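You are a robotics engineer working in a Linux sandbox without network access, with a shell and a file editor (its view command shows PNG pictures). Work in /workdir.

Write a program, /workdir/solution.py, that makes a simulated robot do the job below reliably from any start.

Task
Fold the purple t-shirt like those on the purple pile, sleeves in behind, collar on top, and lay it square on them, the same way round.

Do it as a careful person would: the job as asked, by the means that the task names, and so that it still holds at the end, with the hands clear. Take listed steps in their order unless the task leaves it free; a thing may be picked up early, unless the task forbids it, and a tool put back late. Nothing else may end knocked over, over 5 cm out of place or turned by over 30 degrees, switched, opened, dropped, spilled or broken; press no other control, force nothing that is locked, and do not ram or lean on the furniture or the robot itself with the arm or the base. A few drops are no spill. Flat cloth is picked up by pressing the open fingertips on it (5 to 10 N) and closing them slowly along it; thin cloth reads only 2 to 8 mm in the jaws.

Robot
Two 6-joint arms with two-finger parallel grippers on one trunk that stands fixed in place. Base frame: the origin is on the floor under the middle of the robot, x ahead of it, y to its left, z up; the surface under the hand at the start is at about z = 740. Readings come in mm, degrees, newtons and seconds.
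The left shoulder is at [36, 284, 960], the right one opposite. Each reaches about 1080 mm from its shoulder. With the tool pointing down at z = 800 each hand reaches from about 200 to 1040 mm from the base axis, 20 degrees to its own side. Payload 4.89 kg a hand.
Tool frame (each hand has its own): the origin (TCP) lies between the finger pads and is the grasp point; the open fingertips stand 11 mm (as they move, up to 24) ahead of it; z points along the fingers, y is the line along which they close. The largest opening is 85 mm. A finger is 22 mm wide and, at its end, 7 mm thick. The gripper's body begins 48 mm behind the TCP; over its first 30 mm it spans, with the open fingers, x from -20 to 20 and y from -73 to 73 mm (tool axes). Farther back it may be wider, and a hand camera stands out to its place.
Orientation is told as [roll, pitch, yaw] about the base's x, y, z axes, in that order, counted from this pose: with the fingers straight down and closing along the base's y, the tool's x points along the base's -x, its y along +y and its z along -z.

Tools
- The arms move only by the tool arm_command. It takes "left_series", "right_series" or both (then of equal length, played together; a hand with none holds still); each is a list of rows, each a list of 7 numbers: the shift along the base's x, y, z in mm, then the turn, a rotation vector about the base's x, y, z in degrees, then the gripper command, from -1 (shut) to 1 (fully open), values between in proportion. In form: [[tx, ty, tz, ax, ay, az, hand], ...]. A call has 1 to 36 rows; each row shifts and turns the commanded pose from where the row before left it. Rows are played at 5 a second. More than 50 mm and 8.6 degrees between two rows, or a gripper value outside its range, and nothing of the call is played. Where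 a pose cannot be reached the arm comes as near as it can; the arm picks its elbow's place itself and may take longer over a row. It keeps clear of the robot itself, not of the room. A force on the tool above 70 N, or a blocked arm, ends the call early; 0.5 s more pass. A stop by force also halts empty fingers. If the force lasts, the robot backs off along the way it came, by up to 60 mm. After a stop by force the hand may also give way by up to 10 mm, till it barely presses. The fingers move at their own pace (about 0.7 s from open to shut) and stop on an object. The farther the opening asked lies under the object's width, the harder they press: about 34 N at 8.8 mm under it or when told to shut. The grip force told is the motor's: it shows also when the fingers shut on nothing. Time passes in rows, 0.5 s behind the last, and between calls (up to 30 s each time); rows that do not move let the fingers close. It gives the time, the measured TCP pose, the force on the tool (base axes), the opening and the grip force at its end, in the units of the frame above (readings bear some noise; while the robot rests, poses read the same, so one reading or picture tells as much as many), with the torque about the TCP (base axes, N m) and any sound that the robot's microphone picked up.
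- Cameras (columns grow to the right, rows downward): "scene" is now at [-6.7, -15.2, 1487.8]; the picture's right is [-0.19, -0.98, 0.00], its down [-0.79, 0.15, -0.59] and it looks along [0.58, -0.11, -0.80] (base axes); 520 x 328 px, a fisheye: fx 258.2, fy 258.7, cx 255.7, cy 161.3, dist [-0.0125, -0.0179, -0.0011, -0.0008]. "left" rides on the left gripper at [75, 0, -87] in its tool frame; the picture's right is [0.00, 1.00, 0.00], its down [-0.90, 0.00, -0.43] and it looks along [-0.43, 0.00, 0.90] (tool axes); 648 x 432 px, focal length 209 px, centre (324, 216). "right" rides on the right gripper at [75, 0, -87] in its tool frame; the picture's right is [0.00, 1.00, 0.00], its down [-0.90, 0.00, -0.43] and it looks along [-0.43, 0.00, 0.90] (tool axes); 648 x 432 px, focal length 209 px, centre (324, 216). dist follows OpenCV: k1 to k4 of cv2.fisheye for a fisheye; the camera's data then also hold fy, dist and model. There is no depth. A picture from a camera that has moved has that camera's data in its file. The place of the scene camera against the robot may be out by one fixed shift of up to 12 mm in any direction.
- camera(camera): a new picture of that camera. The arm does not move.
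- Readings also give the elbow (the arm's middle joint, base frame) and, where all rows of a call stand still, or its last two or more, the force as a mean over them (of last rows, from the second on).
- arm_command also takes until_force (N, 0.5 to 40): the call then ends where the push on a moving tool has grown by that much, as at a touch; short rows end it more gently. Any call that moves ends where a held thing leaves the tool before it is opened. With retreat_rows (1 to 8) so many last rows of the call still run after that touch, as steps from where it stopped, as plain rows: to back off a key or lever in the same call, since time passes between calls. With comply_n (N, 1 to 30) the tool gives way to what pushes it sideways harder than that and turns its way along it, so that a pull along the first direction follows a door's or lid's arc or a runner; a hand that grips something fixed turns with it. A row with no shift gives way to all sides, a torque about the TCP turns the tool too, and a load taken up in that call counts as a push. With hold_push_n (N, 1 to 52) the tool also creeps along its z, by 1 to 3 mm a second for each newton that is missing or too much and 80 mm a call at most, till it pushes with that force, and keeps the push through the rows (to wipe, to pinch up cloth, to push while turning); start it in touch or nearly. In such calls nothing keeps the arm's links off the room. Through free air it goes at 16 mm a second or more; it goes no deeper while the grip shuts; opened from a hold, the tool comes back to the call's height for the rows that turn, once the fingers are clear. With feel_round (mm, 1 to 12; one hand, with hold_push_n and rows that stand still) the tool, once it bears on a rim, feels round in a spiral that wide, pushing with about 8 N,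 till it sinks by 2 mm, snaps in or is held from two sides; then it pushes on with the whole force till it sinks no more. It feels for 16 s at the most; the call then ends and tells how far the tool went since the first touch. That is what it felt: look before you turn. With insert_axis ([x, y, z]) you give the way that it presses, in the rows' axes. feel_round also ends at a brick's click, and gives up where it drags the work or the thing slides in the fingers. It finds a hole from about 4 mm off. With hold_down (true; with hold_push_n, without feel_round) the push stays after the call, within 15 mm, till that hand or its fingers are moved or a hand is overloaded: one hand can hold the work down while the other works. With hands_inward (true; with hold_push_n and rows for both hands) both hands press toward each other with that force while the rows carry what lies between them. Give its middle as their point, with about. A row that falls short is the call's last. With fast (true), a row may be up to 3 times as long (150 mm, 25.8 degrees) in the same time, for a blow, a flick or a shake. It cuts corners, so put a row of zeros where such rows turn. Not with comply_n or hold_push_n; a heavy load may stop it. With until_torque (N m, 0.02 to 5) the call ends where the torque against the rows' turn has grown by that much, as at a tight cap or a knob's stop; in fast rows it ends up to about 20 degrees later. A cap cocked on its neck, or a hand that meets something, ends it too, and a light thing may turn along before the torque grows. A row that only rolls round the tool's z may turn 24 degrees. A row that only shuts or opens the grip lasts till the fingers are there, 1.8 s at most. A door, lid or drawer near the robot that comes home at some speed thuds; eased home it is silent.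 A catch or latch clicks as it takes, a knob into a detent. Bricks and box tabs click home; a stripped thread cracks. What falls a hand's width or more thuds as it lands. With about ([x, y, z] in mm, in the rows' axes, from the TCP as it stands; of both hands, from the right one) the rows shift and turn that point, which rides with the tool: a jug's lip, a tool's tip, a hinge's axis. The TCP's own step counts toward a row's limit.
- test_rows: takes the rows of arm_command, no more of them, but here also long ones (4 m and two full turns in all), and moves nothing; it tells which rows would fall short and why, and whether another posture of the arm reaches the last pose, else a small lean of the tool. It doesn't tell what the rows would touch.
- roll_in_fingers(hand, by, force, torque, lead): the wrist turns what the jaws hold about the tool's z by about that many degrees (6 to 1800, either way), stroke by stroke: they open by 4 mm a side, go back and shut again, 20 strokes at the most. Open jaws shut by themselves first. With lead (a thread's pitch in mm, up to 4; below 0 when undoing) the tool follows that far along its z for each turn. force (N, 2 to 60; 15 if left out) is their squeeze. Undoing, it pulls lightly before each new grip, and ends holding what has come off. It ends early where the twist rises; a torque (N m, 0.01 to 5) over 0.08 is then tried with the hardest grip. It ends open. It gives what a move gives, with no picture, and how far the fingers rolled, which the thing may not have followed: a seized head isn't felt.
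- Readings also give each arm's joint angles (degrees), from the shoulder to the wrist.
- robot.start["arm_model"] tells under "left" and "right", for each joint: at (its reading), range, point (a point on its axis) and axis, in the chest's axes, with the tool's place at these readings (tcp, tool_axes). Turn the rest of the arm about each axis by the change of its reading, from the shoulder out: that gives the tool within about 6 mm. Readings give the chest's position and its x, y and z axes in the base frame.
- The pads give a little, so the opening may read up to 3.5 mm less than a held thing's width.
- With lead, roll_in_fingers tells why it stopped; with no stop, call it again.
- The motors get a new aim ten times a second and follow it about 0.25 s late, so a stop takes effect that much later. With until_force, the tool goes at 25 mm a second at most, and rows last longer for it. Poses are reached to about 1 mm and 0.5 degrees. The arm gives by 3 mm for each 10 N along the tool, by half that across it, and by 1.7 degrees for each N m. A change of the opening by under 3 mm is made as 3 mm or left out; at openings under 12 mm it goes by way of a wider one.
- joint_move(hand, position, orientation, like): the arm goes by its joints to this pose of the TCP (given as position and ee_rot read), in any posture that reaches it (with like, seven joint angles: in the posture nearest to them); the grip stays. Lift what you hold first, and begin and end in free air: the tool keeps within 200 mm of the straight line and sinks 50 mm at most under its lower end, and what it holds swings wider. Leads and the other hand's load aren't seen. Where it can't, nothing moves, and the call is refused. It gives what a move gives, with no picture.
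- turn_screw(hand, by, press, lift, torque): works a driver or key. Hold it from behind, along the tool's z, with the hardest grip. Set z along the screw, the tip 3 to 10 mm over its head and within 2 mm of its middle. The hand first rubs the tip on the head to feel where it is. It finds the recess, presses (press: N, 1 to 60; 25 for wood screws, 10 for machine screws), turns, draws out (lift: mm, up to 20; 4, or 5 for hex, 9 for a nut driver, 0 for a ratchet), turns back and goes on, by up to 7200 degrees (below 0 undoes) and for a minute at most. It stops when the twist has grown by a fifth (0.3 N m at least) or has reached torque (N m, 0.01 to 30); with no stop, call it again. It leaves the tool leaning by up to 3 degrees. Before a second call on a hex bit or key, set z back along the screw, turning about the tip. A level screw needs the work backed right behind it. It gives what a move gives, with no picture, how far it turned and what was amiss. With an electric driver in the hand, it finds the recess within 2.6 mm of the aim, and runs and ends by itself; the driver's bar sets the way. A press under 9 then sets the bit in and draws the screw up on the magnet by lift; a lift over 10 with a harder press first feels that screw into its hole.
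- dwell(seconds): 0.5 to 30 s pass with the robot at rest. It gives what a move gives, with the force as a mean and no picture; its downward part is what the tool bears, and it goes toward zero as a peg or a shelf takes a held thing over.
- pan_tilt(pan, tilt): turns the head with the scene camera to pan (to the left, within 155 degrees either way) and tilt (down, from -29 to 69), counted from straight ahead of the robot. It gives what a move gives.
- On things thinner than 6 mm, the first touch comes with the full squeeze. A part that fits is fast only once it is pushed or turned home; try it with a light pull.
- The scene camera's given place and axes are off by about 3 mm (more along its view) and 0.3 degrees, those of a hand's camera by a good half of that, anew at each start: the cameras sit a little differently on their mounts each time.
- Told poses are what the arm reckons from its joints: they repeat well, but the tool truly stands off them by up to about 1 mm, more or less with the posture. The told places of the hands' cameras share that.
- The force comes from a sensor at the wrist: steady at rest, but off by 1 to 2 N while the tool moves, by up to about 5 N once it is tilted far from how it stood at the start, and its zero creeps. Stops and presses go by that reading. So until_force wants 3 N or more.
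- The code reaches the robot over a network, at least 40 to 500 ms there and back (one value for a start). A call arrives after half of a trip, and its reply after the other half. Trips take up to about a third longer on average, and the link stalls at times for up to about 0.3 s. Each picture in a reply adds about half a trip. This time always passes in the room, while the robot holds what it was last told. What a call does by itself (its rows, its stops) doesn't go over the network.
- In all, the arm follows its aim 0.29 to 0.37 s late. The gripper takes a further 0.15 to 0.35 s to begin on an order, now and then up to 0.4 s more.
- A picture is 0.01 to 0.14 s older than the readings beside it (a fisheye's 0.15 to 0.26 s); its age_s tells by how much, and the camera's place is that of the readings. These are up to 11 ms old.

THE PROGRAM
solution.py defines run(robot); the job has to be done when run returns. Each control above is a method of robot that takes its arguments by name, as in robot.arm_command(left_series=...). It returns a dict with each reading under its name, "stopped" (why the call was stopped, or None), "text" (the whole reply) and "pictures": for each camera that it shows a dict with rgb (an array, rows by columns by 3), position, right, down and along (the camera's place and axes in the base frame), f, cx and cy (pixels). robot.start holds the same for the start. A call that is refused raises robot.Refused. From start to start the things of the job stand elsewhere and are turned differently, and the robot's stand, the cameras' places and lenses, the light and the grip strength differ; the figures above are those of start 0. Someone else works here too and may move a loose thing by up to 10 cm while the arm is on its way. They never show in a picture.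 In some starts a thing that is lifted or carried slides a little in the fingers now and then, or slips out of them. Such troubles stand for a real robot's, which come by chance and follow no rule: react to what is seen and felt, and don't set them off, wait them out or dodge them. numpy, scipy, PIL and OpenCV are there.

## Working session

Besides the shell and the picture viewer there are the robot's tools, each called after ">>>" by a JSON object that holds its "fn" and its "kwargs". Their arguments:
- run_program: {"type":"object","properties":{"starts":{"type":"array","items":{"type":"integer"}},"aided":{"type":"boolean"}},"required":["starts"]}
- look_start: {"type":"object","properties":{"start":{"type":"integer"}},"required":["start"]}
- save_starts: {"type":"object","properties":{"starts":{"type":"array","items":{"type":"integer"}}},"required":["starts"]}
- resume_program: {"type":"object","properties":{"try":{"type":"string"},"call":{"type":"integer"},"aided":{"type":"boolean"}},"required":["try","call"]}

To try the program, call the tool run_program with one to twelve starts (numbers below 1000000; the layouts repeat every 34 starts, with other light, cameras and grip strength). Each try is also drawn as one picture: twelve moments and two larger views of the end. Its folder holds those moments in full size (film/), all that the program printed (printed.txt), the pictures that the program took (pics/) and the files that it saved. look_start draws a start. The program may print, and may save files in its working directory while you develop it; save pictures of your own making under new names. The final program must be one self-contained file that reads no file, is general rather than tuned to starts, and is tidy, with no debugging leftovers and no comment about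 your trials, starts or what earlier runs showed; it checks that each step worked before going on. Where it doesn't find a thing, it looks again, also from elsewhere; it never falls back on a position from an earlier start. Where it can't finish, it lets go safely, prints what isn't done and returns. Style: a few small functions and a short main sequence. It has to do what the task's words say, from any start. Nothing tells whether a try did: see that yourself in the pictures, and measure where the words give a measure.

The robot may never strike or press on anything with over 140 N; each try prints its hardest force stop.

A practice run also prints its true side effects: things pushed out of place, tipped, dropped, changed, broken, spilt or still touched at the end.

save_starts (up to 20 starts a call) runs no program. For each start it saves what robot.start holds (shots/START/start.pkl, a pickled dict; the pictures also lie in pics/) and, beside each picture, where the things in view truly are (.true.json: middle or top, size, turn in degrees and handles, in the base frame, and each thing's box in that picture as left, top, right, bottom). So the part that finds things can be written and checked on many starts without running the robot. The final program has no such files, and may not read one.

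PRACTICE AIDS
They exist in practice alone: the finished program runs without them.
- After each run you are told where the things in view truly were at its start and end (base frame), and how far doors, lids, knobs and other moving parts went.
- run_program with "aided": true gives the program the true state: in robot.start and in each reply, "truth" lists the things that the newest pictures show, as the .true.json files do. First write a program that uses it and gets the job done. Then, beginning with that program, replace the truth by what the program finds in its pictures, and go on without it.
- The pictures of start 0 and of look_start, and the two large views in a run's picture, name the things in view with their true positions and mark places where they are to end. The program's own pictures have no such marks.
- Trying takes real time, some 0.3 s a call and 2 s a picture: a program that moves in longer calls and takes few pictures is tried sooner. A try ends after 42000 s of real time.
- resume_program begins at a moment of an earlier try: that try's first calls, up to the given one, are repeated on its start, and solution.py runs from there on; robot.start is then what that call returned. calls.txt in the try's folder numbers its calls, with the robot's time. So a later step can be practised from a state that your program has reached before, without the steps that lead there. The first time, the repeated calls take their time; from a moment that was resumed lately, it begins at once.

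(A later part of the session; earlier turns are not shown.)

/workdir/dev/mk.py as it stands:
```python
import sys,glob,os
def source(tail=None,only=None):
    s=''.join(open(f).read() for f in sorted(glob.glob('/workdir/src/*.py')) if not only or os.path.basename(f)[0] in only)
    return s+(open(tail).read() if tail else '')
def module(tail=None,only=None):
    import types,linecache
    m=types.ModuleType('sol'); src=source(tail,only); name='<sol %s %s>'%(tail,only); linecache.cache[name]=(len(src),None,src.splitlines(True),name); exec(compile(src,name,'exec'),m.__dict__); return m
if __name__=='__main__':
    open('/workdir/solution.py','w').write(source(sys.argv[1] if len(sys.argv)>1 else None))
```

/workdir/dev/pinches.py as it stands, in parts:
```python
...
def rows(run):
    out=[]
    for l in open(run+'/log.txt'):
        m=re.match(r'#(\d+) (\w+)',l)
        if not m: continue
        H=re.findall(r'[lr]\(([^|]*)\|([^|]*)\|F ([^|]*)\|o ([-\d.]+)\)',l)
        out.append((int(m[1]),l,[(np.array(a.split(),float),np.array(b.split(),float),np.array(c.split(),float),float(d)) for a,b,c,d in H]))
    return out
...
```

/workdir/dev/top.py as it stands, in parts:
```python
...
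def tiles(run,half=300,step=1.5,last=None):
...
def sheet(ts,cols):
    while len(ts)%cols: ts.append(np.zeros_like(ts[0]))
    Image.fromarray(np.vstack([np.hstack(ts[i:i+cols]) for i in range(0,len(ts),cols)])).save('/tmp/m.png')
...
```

View /tmp/m.png

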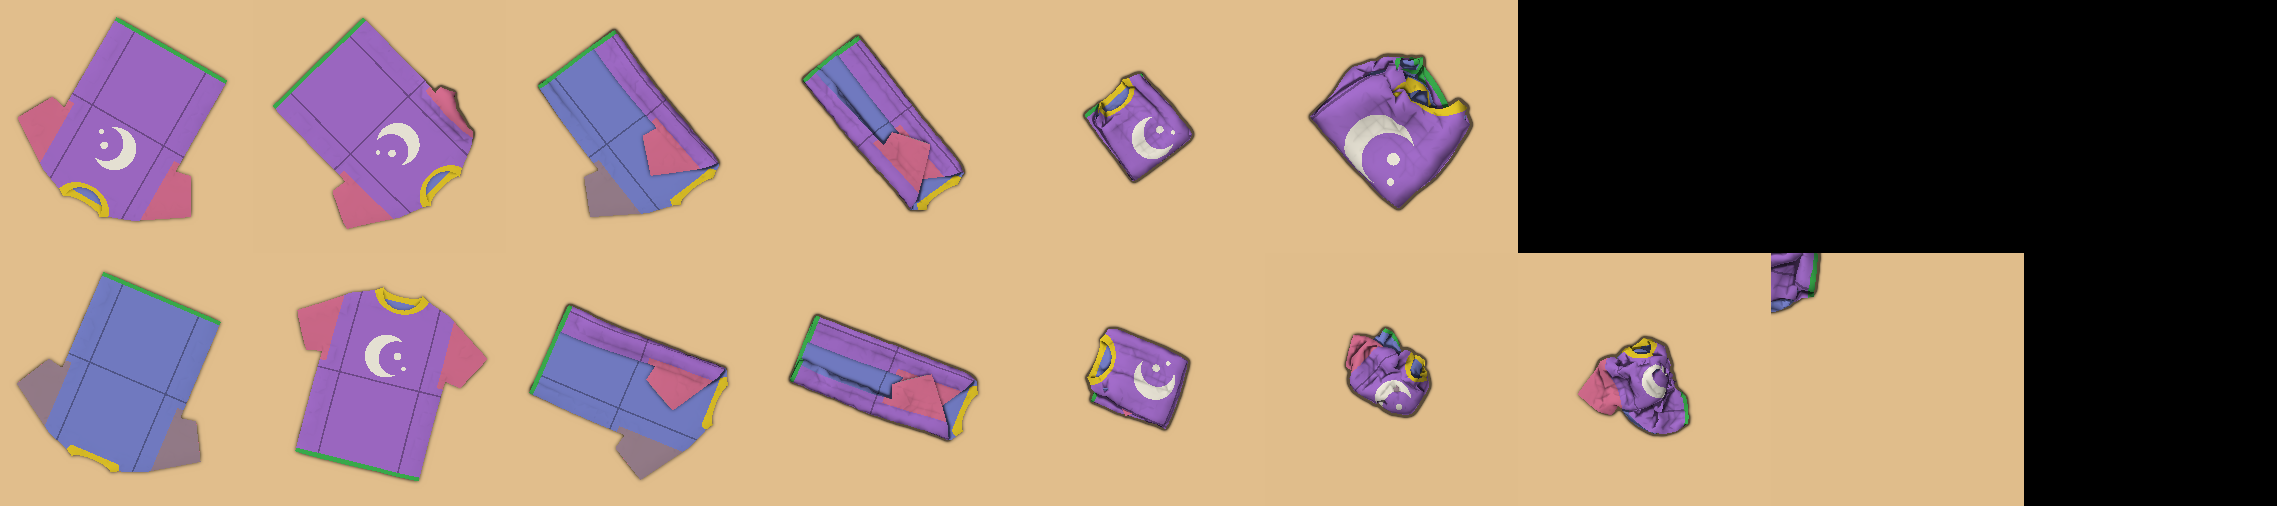

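```bash
cd /workdir; python3 dev/mk.py dev/tail.py; cp solution.py dev/sol_016.py
```

```text
(no output)
```

>>> {"fn": "run_program", "kwargs": {"starts": [102,106,111,115,118,122,127,133], "aided": true}}

```text
start 102: the program ran to its end; ended at 187 s after 76 calls; force stops 0; side effects: none; picture: runs/016_start102/film.png
truly, at the start (base frame, mm): purple t-shirt middle [530.0, -15.0, 766.0], its own corners (two of the hem, then the upper outer ends) [[435.0, 20.0, 742.0], [568.0, -80.0, 742.0], [583.0, -57.0, 756.0], [497.0, 57.0, 741.0]], the middle of its top edge [645.0, -64.0, 748.0], 20% lying open; folded purple t-shirt middle [500.0, -315.0, 771.0], turned -76.0 degrees; folded purple t-shirt middle [511.0, -302.0, 750.0], turned -78.0 degrees
truly, at the end (base frame, mm): purple t-shirt middle [465.0, -307.0, 799.0], its own corners (two of the hem, then the upper outer ends) [[524.0, -218.0, 783.0], [380.0, -207.0, 742.0], [467.0, -348.0, 787.0], [482.0, -355.0, 797.0]], the middle of its top edge [607.0, -288.0, 792.0], 27% lying open; folded purple t-shirt middle [500.0, -315.0, 771.0], turned -76.0 degrees

start 106: the program ran to its end; ended at 244 s after 100 calls; force stops 0; side effects: none; picture: runs/016_start106/film.png
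truly, at the start (base frame, mm): purple t-shirt middle [476.0, 45.0, 766.0], its own corners (two of the hem, then the upper outer ends) [[382.0, 81.0, 742.0], [513.0, -21.0, 742.0], [529.0, 2.0, 756.0], [444.0, 117.0, 741.0]], the middle of its top edge [590.0, -6.0, 748.0], 20% lying open; folded purple t-shirt middle [482.0, -256.0, 771.0], turned -71.0 degrees; folded purple t-shirt middle [491.0, -243.0, 750.0], turned -74.0 degrees
truly, at the end (base frame, mm): purple t-shirt middle [669.0, 178.0, 747.0], its own corners (two of the hem, then the upper outer ends) [[769.0, 428.0, 745.0], [887.0, 297.0, 757.0], [574.0, 90.0, 752.0], [436.0, 265.0, 745.0]], the middle of its top edge [548.0, 7.0, 742.0], 68% lying open
Not done: the shirt could not be folded

start 111: the program ran to its end; ended at 185 s after 76 calls; force stops 0; side effects: none; picture: runs/016_start111/film.png
truly, at the start (base frame, mm): purple t-shirt middle [464.0, 122.0, 766.0], its own corners (two of the hem, then the upper outer ends) [[369.0, 157.0, 742.0], [502.0, 57.0, 742.0], [517.0, 80.0, 756.0], [431.0, 194.0, 741.0]], the middle of its top edge [579.0, 74.0, 748.0], 20% lying open; folded purple t-shirt middle [548.0, -153.0, 771.0], turned -75.0 degrees; folded purple t-shirt middle [558.0, -140.0, 750.0], turned -77.0 degrees
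truly, at the end (base frame, mm): purple t-shirt middle [674.0, 298.0, 745.0], its own corners (two of the hem, then the upper outer ends) [[880.0, 519.0, 746.0], [575.0, 558.0, 748.0], [420.0, 236.0, 753.0], [703.0, 203.0, 741.0]], the middle of its top edge [648.0, 86.0, 742.0], 84% lying open
Not done: the shirt could not be folded

start 115: the program ran to its end; ended at 201 s after 87 calls; force stops 1, the hardest at 116 N; side effects: none; picture: runs/016_start115/film.png
truly, at the start (base frame, mm): purple t-shirt middle [751.0, 63.0, 766.0], its own corners (two of the hem, then the upper outer ends) [[686.0, 139.0, 742.0], [753.0, -13.0, 742.0], [777.0, 0.0, 756.0], [757.0, 141.0, 741.0]], the middle of its top edge [828.0, -36.0, 748.0], 20% lying open; folded purple t-shirt middle [461.0, -62.0, 771.0], turned -134.0 degrees; folded purple t-shirt middle [470.0, -65.0, 750.0], turned -137.0 degrees
truly, at the end (base frame, mm): purple t-shirt middle [750.0, -274.0, 747.0], its own corners (two of the hem, then the upper outer ends) [[546.0, -313.0, 755.0], [670.0, -515.0, 710.0], [956.0, -323.0, 752.0], [735.0, -99.0, 741.0]], the middle of its top edge [924.0, -158.0, 742.0], 76% lying open
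Not done: the shirt could not be folded

start 118: the program ran to its end; ended at 190 s after 74 calls; force stops 0; side effects: none; picture: runs/016_start118/film.png
truly, at the start (base frame, mm): purple t-shirt middle [602.0, 261.0, 766.0], its own corners (two of the hem, then the upper outer ends) [[536.0, 337.0, 742.0], [605.0, 186.0, 742.0], [629.0, 199.0, 756.0], [607.0, 339.0, 741.0]], the middle of its top edge [680.0, 164.0, 748.0], 20% lying open; folded purple t-shirt middle [632.0, -68.0, 771.0], turned -94.0 degrees; folded purple t-shirt middle [642.0, -68.0, 750.0], turned -96.0 degrees
truly, at the end (base frame, mm): purple t-shirt middle [676.0, 396.0, 746.0], its own corners (two of the hem, then the upper outer ends) [[780.0, 631.0, 746.0], [911.0, 521.0, 742.0], [758.0, 162.0, 756.0], [636.0, 279.0, 746.0]], the middle of its top edge [511.0, 249.0, 742.0], 69% lying open
Not done: the shirt could not be folded

start 122: the program ran to its end; ended at 232 s after 100 calls; force stops 0; side effects: none; picture: runs/016_start122/film.png
truly, at the start (base frame, mm): purple t-shirt middle [612.0, 61.0, 766.0], its own corners (two of the hem, then the upper outer ends) [[515.0, 90.0, 742.0], [654.0, -2.0, 742.0], [668.0, 22.0, 756.0], [575.0, 130.0, 741.0]], the middle of its top edge [729.0, 19.0, 748.0], 20% lying open; folded purple t-shirt middle [711.0, -196.0, 771.0], turned -88.0 degrees; folded purple t-shirt middle [720.0, -191.0, 750.0], turned -91.0 degrees
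truly, at the end (base frame, mm): purple t-shirt middle [689.0, -191.0, 795.0], its own corners (two of the hem, then the upper outer ends) [[780.0, -166.0, 786.0], [794.0, -300.0, 793.0], [658.0, -288.0, 805.0], [676.0, -220.0, 803.0]], the middle of its top edge [795.0, -206.0, 791.0], 27% lying open

start 127: the program ran to its end; ended at 198 s after 76 calls; force stops 0; side effects: none; picture: runs/016_start127/film.png
truly, at the start (base frame, mm): purple t-shirt middle [497.0, 27.0, 766.0], its own corners (two of the hem, then the upper outer ends) [[406.0, 70.0, 742.0], [529.0, -42.0, 742.0], [546.0, -20.0, 756.0], [471.0, 101.0, 741.0]], the middle of its top edge [607.0, -32.0, 748.0], 20% lying open; folded purple t-shirt middle [368.0, -238.0, 771.0], turned -96.0 degrees; folded purple t-shirt middle [378.0, -241.0, 750.0], turned -99.0 degrees
truly, at the end (base frame, mm): purple t-shirt middle [345.0, -226.0, 797.0], its own corners (two of the hem, then the upper outer ends) [[450.0, -189.0, 792.0], [413.0, -274.0, 795.0], [391.0, -303.0, 801.0], [316.0, -137.0, 794.0]], the middle of its top edge [449.0, -255.0, 786.0], 27% lying open

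start 133: the program ran to its end; ended at 210 s after 84 calls; force stops 0; side effects: none; picture: runs/016_start133/film.png
truly, at the start (base frame, mm): purple t-shirt middle [660.0, -75.0, 766.0], its own corners (two of the hem, then the upper outer ends) [[561.0, -57.0, 742.0], [709.0, -132.0, 742.0], [720.0, -107.0, 756.0], [616.0, -11.0, 741.0]], the middle of its top edge [782.0, -103.0, 748.0], 20% lying open; folded purple t-shirt middle [655.0, -340.0, 771.0], turned -95.0 degrees; folded purple t-shirt middle [664.0, -341.0, 750.0], turned -98.0 degrees
truly, at the end (base frame, mm): purple t-shirt middle [636.0, -341.0, 795.0], its own corners (two of the hem, then the upper outer ends) [[758.0, -255.0, 799.0], [707.0, -395.0, 793.0], [697.0, -365.0, 792.0], [583.0, -255.0, 795.0]], the middle of its top edge [767.0, -347.0, 783.0], 29% lying open
```

```bash
cd /workdir; for s in 102 106 111 115 118 122 127 133; do echo "--- $s $(grep -o 'real=[0-9]*' runs/016_start$s/log.txt | tail -1)"; grep -E '^==|!' runs/016_start$s/log.txt | tail -n +2 | sed -E 's/Box\(centre=array//; s/, length=0, width=0\)//; s/([0-9]\.[0-9])[0-9]+/\1/g' | cut -c1-150; done
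```

```text
--- 102 real=4250
== LOOK 0 area 33856.2 print 662.5 support 270 ([900.4,  36.2]), heading=167.5
== holds [(8.2, 510), (9.7, 510)]
== print pixels 688
== lay 0.0 ([797.3,  -4.1]), heading=150 -1 -1 286.0
== LOOK 1 area 110418.7 print 5006.2 support 361 ([574.5, 267.6]), heading=-57.4
== holds [(8.5, 490), (8.6, 490), (9.8, 400), (10.3, 510), (11.9, 400)]
== print pixels 4
== lay 0.0 ([370.8, 217.9]), heading=-15 1 1 257.4
== LOOK 2 area 149506.2 print 5300.0 support 787 ([349. , 252.3]), heading=329.5
== side 1 [0.  0.2 0.7 0.7 0.3 0.1]
== side -1 [0.  0.5 0.9 0.7 0.8 0.1]
== plan 0.5 ([745.2, 295.5]), heading=210 1 ['right', 'left']
== hem reads 2.7
     ! left hand out of reach, approached as far as the arm can: row 4 (row 4: the arm would meet the other arm; short by 23.0 mm and 3.0 degrees)
     ! right hand out of reach, approached as far as the arm can: row 4 (row 4: the arm would meet the other arm; short by 20.0 mm and 3.0 degrees)
     ! left hand out of reach, approached as far as the arm can: row 1 (row 1: the arm would meet the other arm; short by 10.0 mm and 0.0 degrees)
     ! right hand out of reach, approached as far as the arm can: row 1 (row 1: the arm would meet the other arm; short by 35.0 mm and 0.0 degrees)
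== crease 0.0 -111 bent 1.7
== second: middle 82.0 neck [452.  82.] 0.8 seam 279 hem 30 tip [352. 242.]
== grips ('right', 'left') [341. 115.  52.  72.] [ 338. -103.   52.  -53.]
== strip ([545.6, 187.8]), heading=210.5, length=462.6, width=196.1) out 9.0 off [226.    1.5] widths [192. 206. 200. 195. 196.]
== slide 75 0.3 {'left': 451.9, 'right': 450.4}
== hem 7.0 [-101.5   99.5]
     ! right hand out of reach, approached as far as the arm can: row 1 (row 1: joint 3 at its end (1 is at the shoulder); short by 16.0 mm and 0.0 de
== faults: moon [-71.  27.] turn -10 out 11 creases 0.1
== packet ([584. , 208.8]), heading=389.2, length=212.0, width=212.6) ['its collar is not in the middle']
== pile ([ 501.3, -317.7]), heading=12.1, length=213.8, width=196.1)
== corners {'left': array([114.1,  82. ]), 'right': array([ 97.7, -82. ])}
== faults: moon [-83.  18.] turn -7 out 28 creases 0.0
== END ['a part sticks out']
--- 106 real=4967
== LOOK 0 area 34431.2 print 750.0 support 277 ([846.9,  92.3]), heading=166.6
== holds [(8.2, 510), (9.8, 510)]
== print pixels 704
== lay 0.0 ([811.,  55.]), heading=150 -1 -1 282.3
== LOOK 1 area 115525.0 print 4212.5 support 523 ([586.1, 336.4]), heading=301.9
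== side 1 [1.7 1.2 3.5 0.1 1.9 0.2]
== side -1 [1.7 0.  1.9 0.1 0.1 0.2]
== holds [(7.1, 490), (7.4, 490), (9.3, 400), (9.5, 400), (10.7, 510)]
== print pixels 2
== lay 0.0 ([386., 355.]), heading=-30 1 1 297.1
== LOOK 2 area 144581.2 print 5062.5 support 630 ([326.1, 384.6]), heading=345.4
== side 1 [1.7 0.8 2.9 1.  0.3 0. ]
== side -1 [0.4 0.1 1.2 1.  0.  0. ]
== holds [(1.8, 455), (4.1, 400), (10.5, 510), (11.5, 400), (12.1, 510)]
== print pixels 537
== lay 0.8 ([786., 130.]), heading=150 -1 -1 274.1
== LOOK 3 area 158650.0 print 4487.5 support 1022 ([433. , 362.7]), heading=321.6
== side 1 [0.  0.  0.3 0.6 0.  0.3]
== side -1 [0.  0.  0.3 0.6 2.2 0.3]
== plan 0.7 ([711., 405.]), heading=220 1 ['right', 'left']
== TROUBLE a pinch missed the cloth
== LOOK 4 area 157693.7 print 4075.0 support 1140 ([433.1, 361.2]), heading=321.5
== side 1 [0.  0.  0.4 0.3 0.1 0.4]
== side -1 [0.  0.  0.2 0.3 2.5 0.4]
== plan 0.7 ([711., 405.]), heading=220 1 ['right', 'left']
== hem reads 3.7
     ! left hand out of reach, approached as far as the arm can: row 36 (row 36: the arm would meet the other arm; short by 30.0 mm and 5.0 degrees)
     ! right hand out of reach, approached as far as the arm can: row 36 (row 36: the arm would meet the other arm; short by 20.0 mm and 3.0 degrees)
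     ! left hand out of reach, approached as far as the arm can: row 1 (row 1: the arm would meet the other arm; short by 22.0 mm and 3.0 degrees)
     ! right hand out of reach, approached as far as the arm can: row 1 (row 1: the arm would meet the other arm; short by 21.0 mm and 3.0 degrees)
== TROUBLE the cloth slipped, or a hand was stopped
     ! right hand out of reach, approached as far as the arm can: row 1 (row 1: the arm would meet the other arm; short by 32.0 mm and 0.0 degrees)
== LOOK 5 area 122306.2 print 0.0 support 543 ([726., 408.]), heading=221.9
== holds [(9.9, 510), (13.1, 510), (17.2, 510)]
== print pixels 2
== lay 0.0 ([336., 305.]), heading=-30 1 1 228.8
== LOOK 6 area 108531.2 print 4318.7 support 358 ([288.9, 376.9]), heading=-33.0
== holds [(4.0, 455), (11.4, 400), (11.7, 510), (11.9, 400), (12.1, 400)]
== print pixels 586
== lay 0.7 ([761., 105.]), heading=150 -1 -1 210.8
== LOOK 7 area 139781.2 print 3537.5 support 767 ([403.3, 355.3]), heading=326.7
== side 1 [0.2 0.  0.6 0.9 3.8 0.6]
== side -1 [0.  0.  0.3 0.9 1.2 0.6]
== plan 1.1 ([836., 355.]), heading=230 -1 ['right', 'left']
== hem reads 2.7
== crease -0.0 112 bent 1.9
== second: middle 102.0 neck [ 458. -102.] 0.8 seam 228 hem 77 tip [ 344. -251.]
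== TROUBLE the open side does not lie flat
== LOOK 8 area 122606.2 print 0.0 support 810 ([883.3, 313.6]), heading=221.2
--- 111 real=3985
== LOOK 0 area 34112.5 print 675.0 support 280 ([833.2, 175. ]), heading=167.6
== holds [(8.2, 510), (10.0, 510)]
== print pixels 958
== lay 0.0 ([859., 195.]), heading=165 -1 -1 295.4
== LOOK 1 area 118406.2 print 4356.2 support 402 ([570.9, 420.6]), heading=-46.3
== side 1 [2.1 1.9 2.9 0.2 3.4 0.4]
== side -1 [1.3 1.  1.1 0.2 0.4 0.4]
== holds [(7.7, 490), (9.8, 400), (11.2, 400), (11.2, 510), (12.9, 510)]
== print pixels 10
== lay 0.4 ([384., 320.]), heading=-15 1 1 197.2
== LOOK 2 area 125718.7 print 4843.7 support 475 ([314. , 337.3]), heading=360.5
== side 1 [0.6 1.5 2.  0.3 2.6 0.3]
== side -1 [1.  0.9 1.2 0.3 0.1 0.3]
== holds [(3.0, 455), (7.2, 400), (11.6, 510), (11.7, 510), (13.2, 510)]
== print pixels 481
== lay 2.6 ([784., 170.]), heading=150 -1 -1 229.6
== LOOK 3 area 145031.2 print 4475.0 support 773 ([453.9, 438. ]), heading=316.4
== side 1 [0.  0.  0.6 0.  0.9 0.8]
== side -1 [0.6 0.  0.2 0.  6.7 0.8]
== plan 1.1 ([609., 520.]), heading=240 1 ['right', 'left']
== hem reads 4.0
     ! right hand out of reach, approached as far as the arm can: row 31 (row 31: the arm would meet the other arm; short by 5.0 mm and 1.0 degrees)
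== TROUBLE the cloth slipped, or a hand was stopped
== LOOK 4 area 113950.0 print 0.0 support 623 ([592. , 540.5]), heading=245.0
== holds [(4.3, 400), (7.7, 455), (9.9, 510), (17.1, 510), (18.1, 400)]
== print pixels 6
== lay 0.0 ([384., 420.]), heading=-15 1 1 423.9
== LOOK 5 area 136281.2 print 1887.5 support 975 ([541.2, 597.4]), heading=248.7
== holds [(3.5, 400), (6.7, 455), (9.4, 510), (11.0, 510), (11.0, 510)]
== print pixels 430
== lay 0.0 ([809., 320.]), heading=165 -1 -1 439.8
== LOOK 6 area 153268.7 print 0.0 support 1172 ([724. , 541.8]), heading=261.1
--- 115 real=4460
== LOOK 0 area 35725.0 print 318.7 support 292 ([1094. ,  -81.5]), heading=136.9
== holds [(8.2, 510)]
== print pixels 579
== lay 1.9 ([929.8, -19.3]), heading=135 -1 -1 284.6
== LOOK 1 area 114150.0 print 4375.0 support 481 ([793.2, 312.6]), heading=282.7
== holds [(8.5, 400), (8.9, 400), (10.9, 510), (12.6, 510), (19.8, 510)]
== print pixels 1
== lay 5.7 ([629.4,   1. ]), heading=0 1 1 453.4
== LOOK 2 area 130343.7 print 4837.5 support 618 ([761.3, 206.7]), heading=259.1
== side 1 [0.  0.  0.2 1.  0.4 0.1]
== side -1 [1.4 0.6 1.  1.  0.3 0.1]
== holds [(4.0, 490), (4.3, 400), (9.6, 510), (12.3, 400), (12.4, 510)]
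== print pixels 366
== lay 3.6 ([930.1,  16. ]), heading=135 -1 -1 306.1
== LOOK 3 area 165425.0 print 4706.2 support 995 ([950.2,   0.3]), heading=132.0
== side 1 [0.  0.  0.4 0.5 0.  0. ]
== side -1 [0.  0.4 0.1 0.5 0.6 0. ]
== plan 12.1 ([1015.2, -356. ]), heading=130 1 ['left', 'right']
== hem reads 3.6
== crease 0.0 -127 bent 1.6
== second: middle 91.0 neck [461.  91.] 0.8 seam 237 hem 23 tip [343. 264.]
== grips ('left', 'right') [340. 146.  45.  30.] [ 346. -112.   45.  -11.]
== TROUBLE the hands were stopped on their way to the cloth
== LOOK 4 area 128131.2 print 0.0 support 815 ([1064.9, -328. ]), heading=137.8
== holds [(1.8, 455), (9.9, 400), (10.6, 510)]
== print pixels 443
== lay 5.2 ([894.1, -54.4]), heading=120 -1 -1 224.0
== LOOK 5 area 135981.2 print 4806.2 support 615 ([748.1, 329. ]), heading=293.1
== side 1 [0.7 0.2 0.5 1.8 0.4 0.2]
== side -1 [0.  0.  1.1 1.8 1.6 0.2]
== holds [(5.0, 490), (6.0, 400), (6.8, 400), (9.6, 510), (10.4, 510)]
== print pixels 3
== lay 12.0 ([ 590.4, -423. ]), heading=45 1 1 264.9
== LOOK 6 area 142993.7 print 3687.5 support 680 ([ 540.7, -426.1]), heading=33.3
== side 1 [0.  0.6 0.7 1.3 2.4 1.5]
== side -1 [0.3 0.  1.5 1.3 9.5 1.5]
--- 118 real=4359
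== LOOK 0 area 33950.0 print 100.0 support 279 ([946. , 121.3]), heading=137.2
== holds [(8.2, 510)]
== print pixels 520
== lay 0.4 ([890.5, 271.6]), heading=165 -1 -1 294.4
== LOOK 1 area 117131.2 print 4518.7 support 477 ([601.6, 478.2]), heading=317.2
== side 1 [1.8 0.8 2.9 0.2 1.6 0.2]
== side -1 [1.5 0.  1.9 0.2 0.4 0.2]
== holds [(5.4, 490), (8.7, 400), (11.1, 510), (13.0, 510), (18.2, 510)]
== print pixels 4
== lay 1.9 ([513.8, 519. ]), heading=-30 1 1 296.9
== LOOK 2 area 164331.2 print 5056.2 support 1163 ([486.9, 540.4]), heading=-30.0
== side 1 [0.  0.  0.7 0.9 0.1 0. ]
== side -1 [0.  0.5 0.5 0.9 0.3 0. ]
== plan 8.0 ([938.4, 572. ]), heading=240 -1 ['right', 'left']
== hem reads 2.4
== hem reads now 4.3
== crease -0.0 122 bent 4.9
== second: middle 105.0 neck [ 443. -105.] 0.9 seam 234 hem 50 tip [ 337. -241.]
== TROUBLE the open side does not lie flat
== LOOK 3 area 119881.2 print 0.0 support 484 ([1012.6,  585.5]), heading=231.8
== holds [(9.7, 510), (10.8, 510)]
== print pixels 3
== lay 2.1 ([439.3, 443.5]), heading=-15 1 1 413.1
== LOOK 4 area 143556.2 print 4662.5 support 905 ([559.8, 649.6]), heading=261.5
== side 1 [0.  0.  0.7 0.3 0.  0. ]
== side -1 [0.  0.5 2.4 0.3 0.6 0. ]
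== plan 2.8 ([813.3, 596.1]), heading=230 1 ['right', 'left']
== hem reads 4.3
== TROUBLE the cloth slipped, or a hand was stopped
== LOOK 5 area 122875.0 print 0.0 support 845 ([795.2, 612.6]), heading=231.1
--- 122 real=5026
== LOOK 0 area 34981.2 print 662.5 support 273 ([976.6, 141.4]), heading=171.9
== holds [(8.3, 510), (9.6, 510)]
== print pixels 612
== lay 0.3 ([896., 166.]), heading=180 -1 -1 287.8
== LOOK 1 area 118237.5 print 4118.7 support 581 ([562.2, 285.4]), heading=-27.3
== side 1 [2.8 0.2 1.2 0.9 1.5 0.2]
== side -1 [1.8 0.4 1.2 0.9 0.2 0.2]
== holds [(4.0, 490), (7.4, 400), (8.7, 400), (10.2, 510), (12.6, 510)]
== print pixels 0
== lay 1.5 ([421., 216.]), heading=0 1 1 284.3
== LOOK 2 area 155706.2 print 4493.7 support 888 ([386.8, 212.7]), heading=0.3
== side 1 [1.1 0.4 0.8 0.9 1.5 0.2]
== side -1 [1.  0.6 0.8 0.9 1.4 0.2]
== holds [(2.7, 455), (8.7, 400), (9.0, 400), (10.6, 510), (11.0, 510)]
== print pixels 468
== lay 6.9 ([896., 241.]), heading=180 -1 -1 276.9
== LOOK 3 area 155937.5 print 4481.2 support 927 ([464.3, 268.7]), heading=-7.9
== side 1 [0.  0.  0.1 0.7 0.1 0.8]
== side -1 [0.  0.  1.1 0.7 5.8 0.8]
== holds [(1.9, 455), (5.4, 490), (5.5, 400), (10.1, 510), (10.2, 510)]
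== print pixels 429
== lay 5.7 ([846., 166.]), heading=180 -1 -1 240.1
== LOOK 4 area 157193.7 print 4662.5 support 922 ([406.2, 160.2]), heading=1.3
== side 1 [0.  0.  0.1 0.2 0.7 0.8]
== side -1 [0.  0.  1.1 0.2 6.3 0.8]
== plan 2.1 ([746., 466.]), heading=240 1 ['right', 'left']
== hem reads 2.7
== crease -0.0 -116 bent 1.0
== second: middle 113.0 neck [450. 113.] 0.9 seam 247 hem -3 tip [365. 218.]
== grips ('right', 'left') [356. 109.  19.  26.] [ 338. -121.   19.   -7.]
== strip ([620.7, 283.2]), heading=237.2, length=454.2, width=200.6) out 14.0 off [227.5  -1.9] widths [221. 213. 203. 193. 184.]
== slide 150 1.3 {'left': 449.5, 'right': 457.5}
== hem 4.4 [-107.7  113.7]
     ! right hand out of reach, approached as far as the arm can: row 1 (row 1: joint 3 at its end (1 is at the shoulder); short by 17.0 mm and 0.0 de
== faults: moon [-28.  13.] turn 0 out 4 creases 0.1
== packet ([605. , 255.4]), heading=418.2, length=217.3, width=219.5) ['its collar is not in the middle', 'it is not smooth']
== pile ([ 711. , -196.8]), heading=359.7, length=213.8, width=196.5)
== corners {'left': array([108.1,  82. ]), 'right': array([109.8, -82. ])}
     ! left hand out of reach, approached as far as the arm can: row 1 (row 1: joint 3 at its end (1 is at the shoulder); short by 13.0 mm and 0.0 deg
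== faults: moon [-43.  14.] turn -3 out 12 creases 0.1
== END ['it is not smooth']
--- 127 real=4731
== LOOK 0 area 33350.0 print 925.0 support 270 ([870.3,  47.9]), heading=162.2
== holds [(8.2, 510), (9.9, 510)]
== print pixels 651
== lay 0.0 ([804.,  24.]), heading=150 -1 -1 294.9
== LOOK 1 area 119418.7 print 4931.2 support 426 ([581. , 294.9]), heading=302.9
== side 1 [1.7 0.5 3.1 1.  1.4 0.7]
== side -1 [0.9 0.2 2.  1.  5.7 0.7]
== holds [(5.4, 490), (5.8, 490), (9.1, 400), (9.9, 400), (10.2, 510)]
== print pixels 2
== lay 0.0 ([354., 249.]), heading=-15 1 1 302.8
== LOOK 2 area 158550.0 print 4937.5 support 1017 ([328.5, 263.1]), heading=343.4
== side 1 [0.  0.1 0.6 0.6 0.1 0. ]
== side -1 [0.  0.3 0.6 0.6 0.1 0. ]
== plan 1.0 ([804., 349.]), heading=230 -1 ['right', 'left']
== hem reads 2.6
== crease -0.0 117 bent 2.3
== second: middle 96.0 neck [464. -96.] 0.9 seam 247 hem -5 tip [ 360. -257.]
== grips ('right', 'left') [ 359. -143.   17.  -40.] [348. 116.  17.  21.]
== strip ([679. , 190.8]), heading=228.5, length=467.9, width=204.3) out 13.0 off [234.2  -3.9] widths [198. 208. 204. 211. 212.]
== slide 150 1.0 {'left': 454.9, 'right': 468.2}
== hem -1.3 [-82.8 115.3]
== faults: moon [-60. -19.] turn 18 out 12 creases 0.1
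== packet ([682.6, 170.2]), heading=407.4, length=231.4, width=208.8) ['it lies askew']
== pile ([ 369.5, -237.6]), heading=351.9, length=212.9, width=194.3)
== corners {'left': array([103.9,  82. ]), 'right': array([112.7, -82. ])}
== faults: moon [-66. -18.] turn 10 out 14 creases 0.1
== END []
--- 133 real=4815
== LOOK 0 area 33500.0 print 1175.0 support 261 ([1014.1,   42.2]), heading=177.4
== holds [(8.4, 510), (8.5, 510)]
== print pixels 590
== lay 0.0 ([877.1,  79.4]), heading=180 -1 -1 291.8
== LOOK 1 area 118968.7 print 4506.2 support 420 ([556.9, 220.3]), heading=-32.2
== side 1 [2.1 0.3 3.1 1.4 1.6 0.7]
== side -1 [1.3 0.  2.2 1.4 4.9 0.7]
== holds [(5.2, 490), (8.7, 400), (10.1, 510), (10.2, 510), (10.4, 400)]
== print pixels 6
== lay 0.4 ([401.9, 127.2]), heading=0 1 1 297.2
== LOOK 2 area 160443.7 print 4950.0 support 1019 ([366.7, 140.7]), heading=357.8
== side 1 [0.2 0.2 0.5 0.6 0.  0. ]
== side -1 [0.5 0.1 0.5 0.6 0.2 0. ]
== plan 1.0 ([876.3, 254.4]), heading=220 -1 ['right', 'left']
== hem reads 2.7
== crease -0.0 108 bent 1.3
== second: middle 105.0 neck [ 463. -105.] 0.9 seam 244 hem -10 tip [ 344. -256.]
== grips ('right', 'left') [ 341. -138.   12.  -23.] [346. 111.  12.   4.]
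== strip ([709.7, 119.1]), heading=218.5, length=466.1, width=213.9) out 15.0 off [233.4  -1.6] widths [220. 214. 212. 213. 225.]
== slide 150 0.8 {'left': 457.4, 'right': 466.4}
== missed
== strip ([703.3, 113.8]), heading=218.5, length=461.4, width=216.4) out 15.0 off [241.7  -1.5] widths [223. 217. 215. 217. 228.]
== slide 150 0.7 {'left': 457.3, 'right': 453.2}
== hem 13.5 [-111.2  102.4]
     ! right hand out of reach, approached as far as the arm can: row 1 (row 1: joint 3 at its end (1 is at the shoulder); short by 17.0 mm and 0.0 de
== faults: moon [-59. -11.] turn 21 out 7 creases 0.1
== packet ([670.1,  91.2]), heading=399.4, length=220.5, width=216.7) ['it lies askew']
== pile ([ 652.8, -339.7]), heading=352.9, length=214.5, width=195.8)
== corners {'left': array([117.5,  82. ]), 'right': array([103.9, -82. ])}
     ! left hand out of reach, approached as far as the arm can: row 1 (row 1: joint 3 at its end (1 is at the shoulder); short by 10.0 mm and 0.0 deg
== faults: moon [-67. -18.] turn 8 out 11 creases 0.1
== END ['it is not smooth']
```

```bash
cd /workdir; cat > dev/rows.py <<'E'
"""python3 dev/rows.py LAST RUN... : one row a run, its last looks"""
import sys; sys.path.insert(0,'/workdir/dev'); import top,numpy as np
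n=int(sys.argv[1]); runs=sys.argv[2:]; sys.argv=sys.argv[:1]; ts=[]
for r in runs:
    t=top.tiles(r,half=310,step=620/(1900//n),last=n); ts+=t+[np.zeros_like(t[0])]*(n-len(t))
top.sheet(ts,n)
E
rm -f /tmp/m.png; python3 dev/rows.py 6 016_start102 016_start122 016_start127 016_start133
```

```text
(no output)
```

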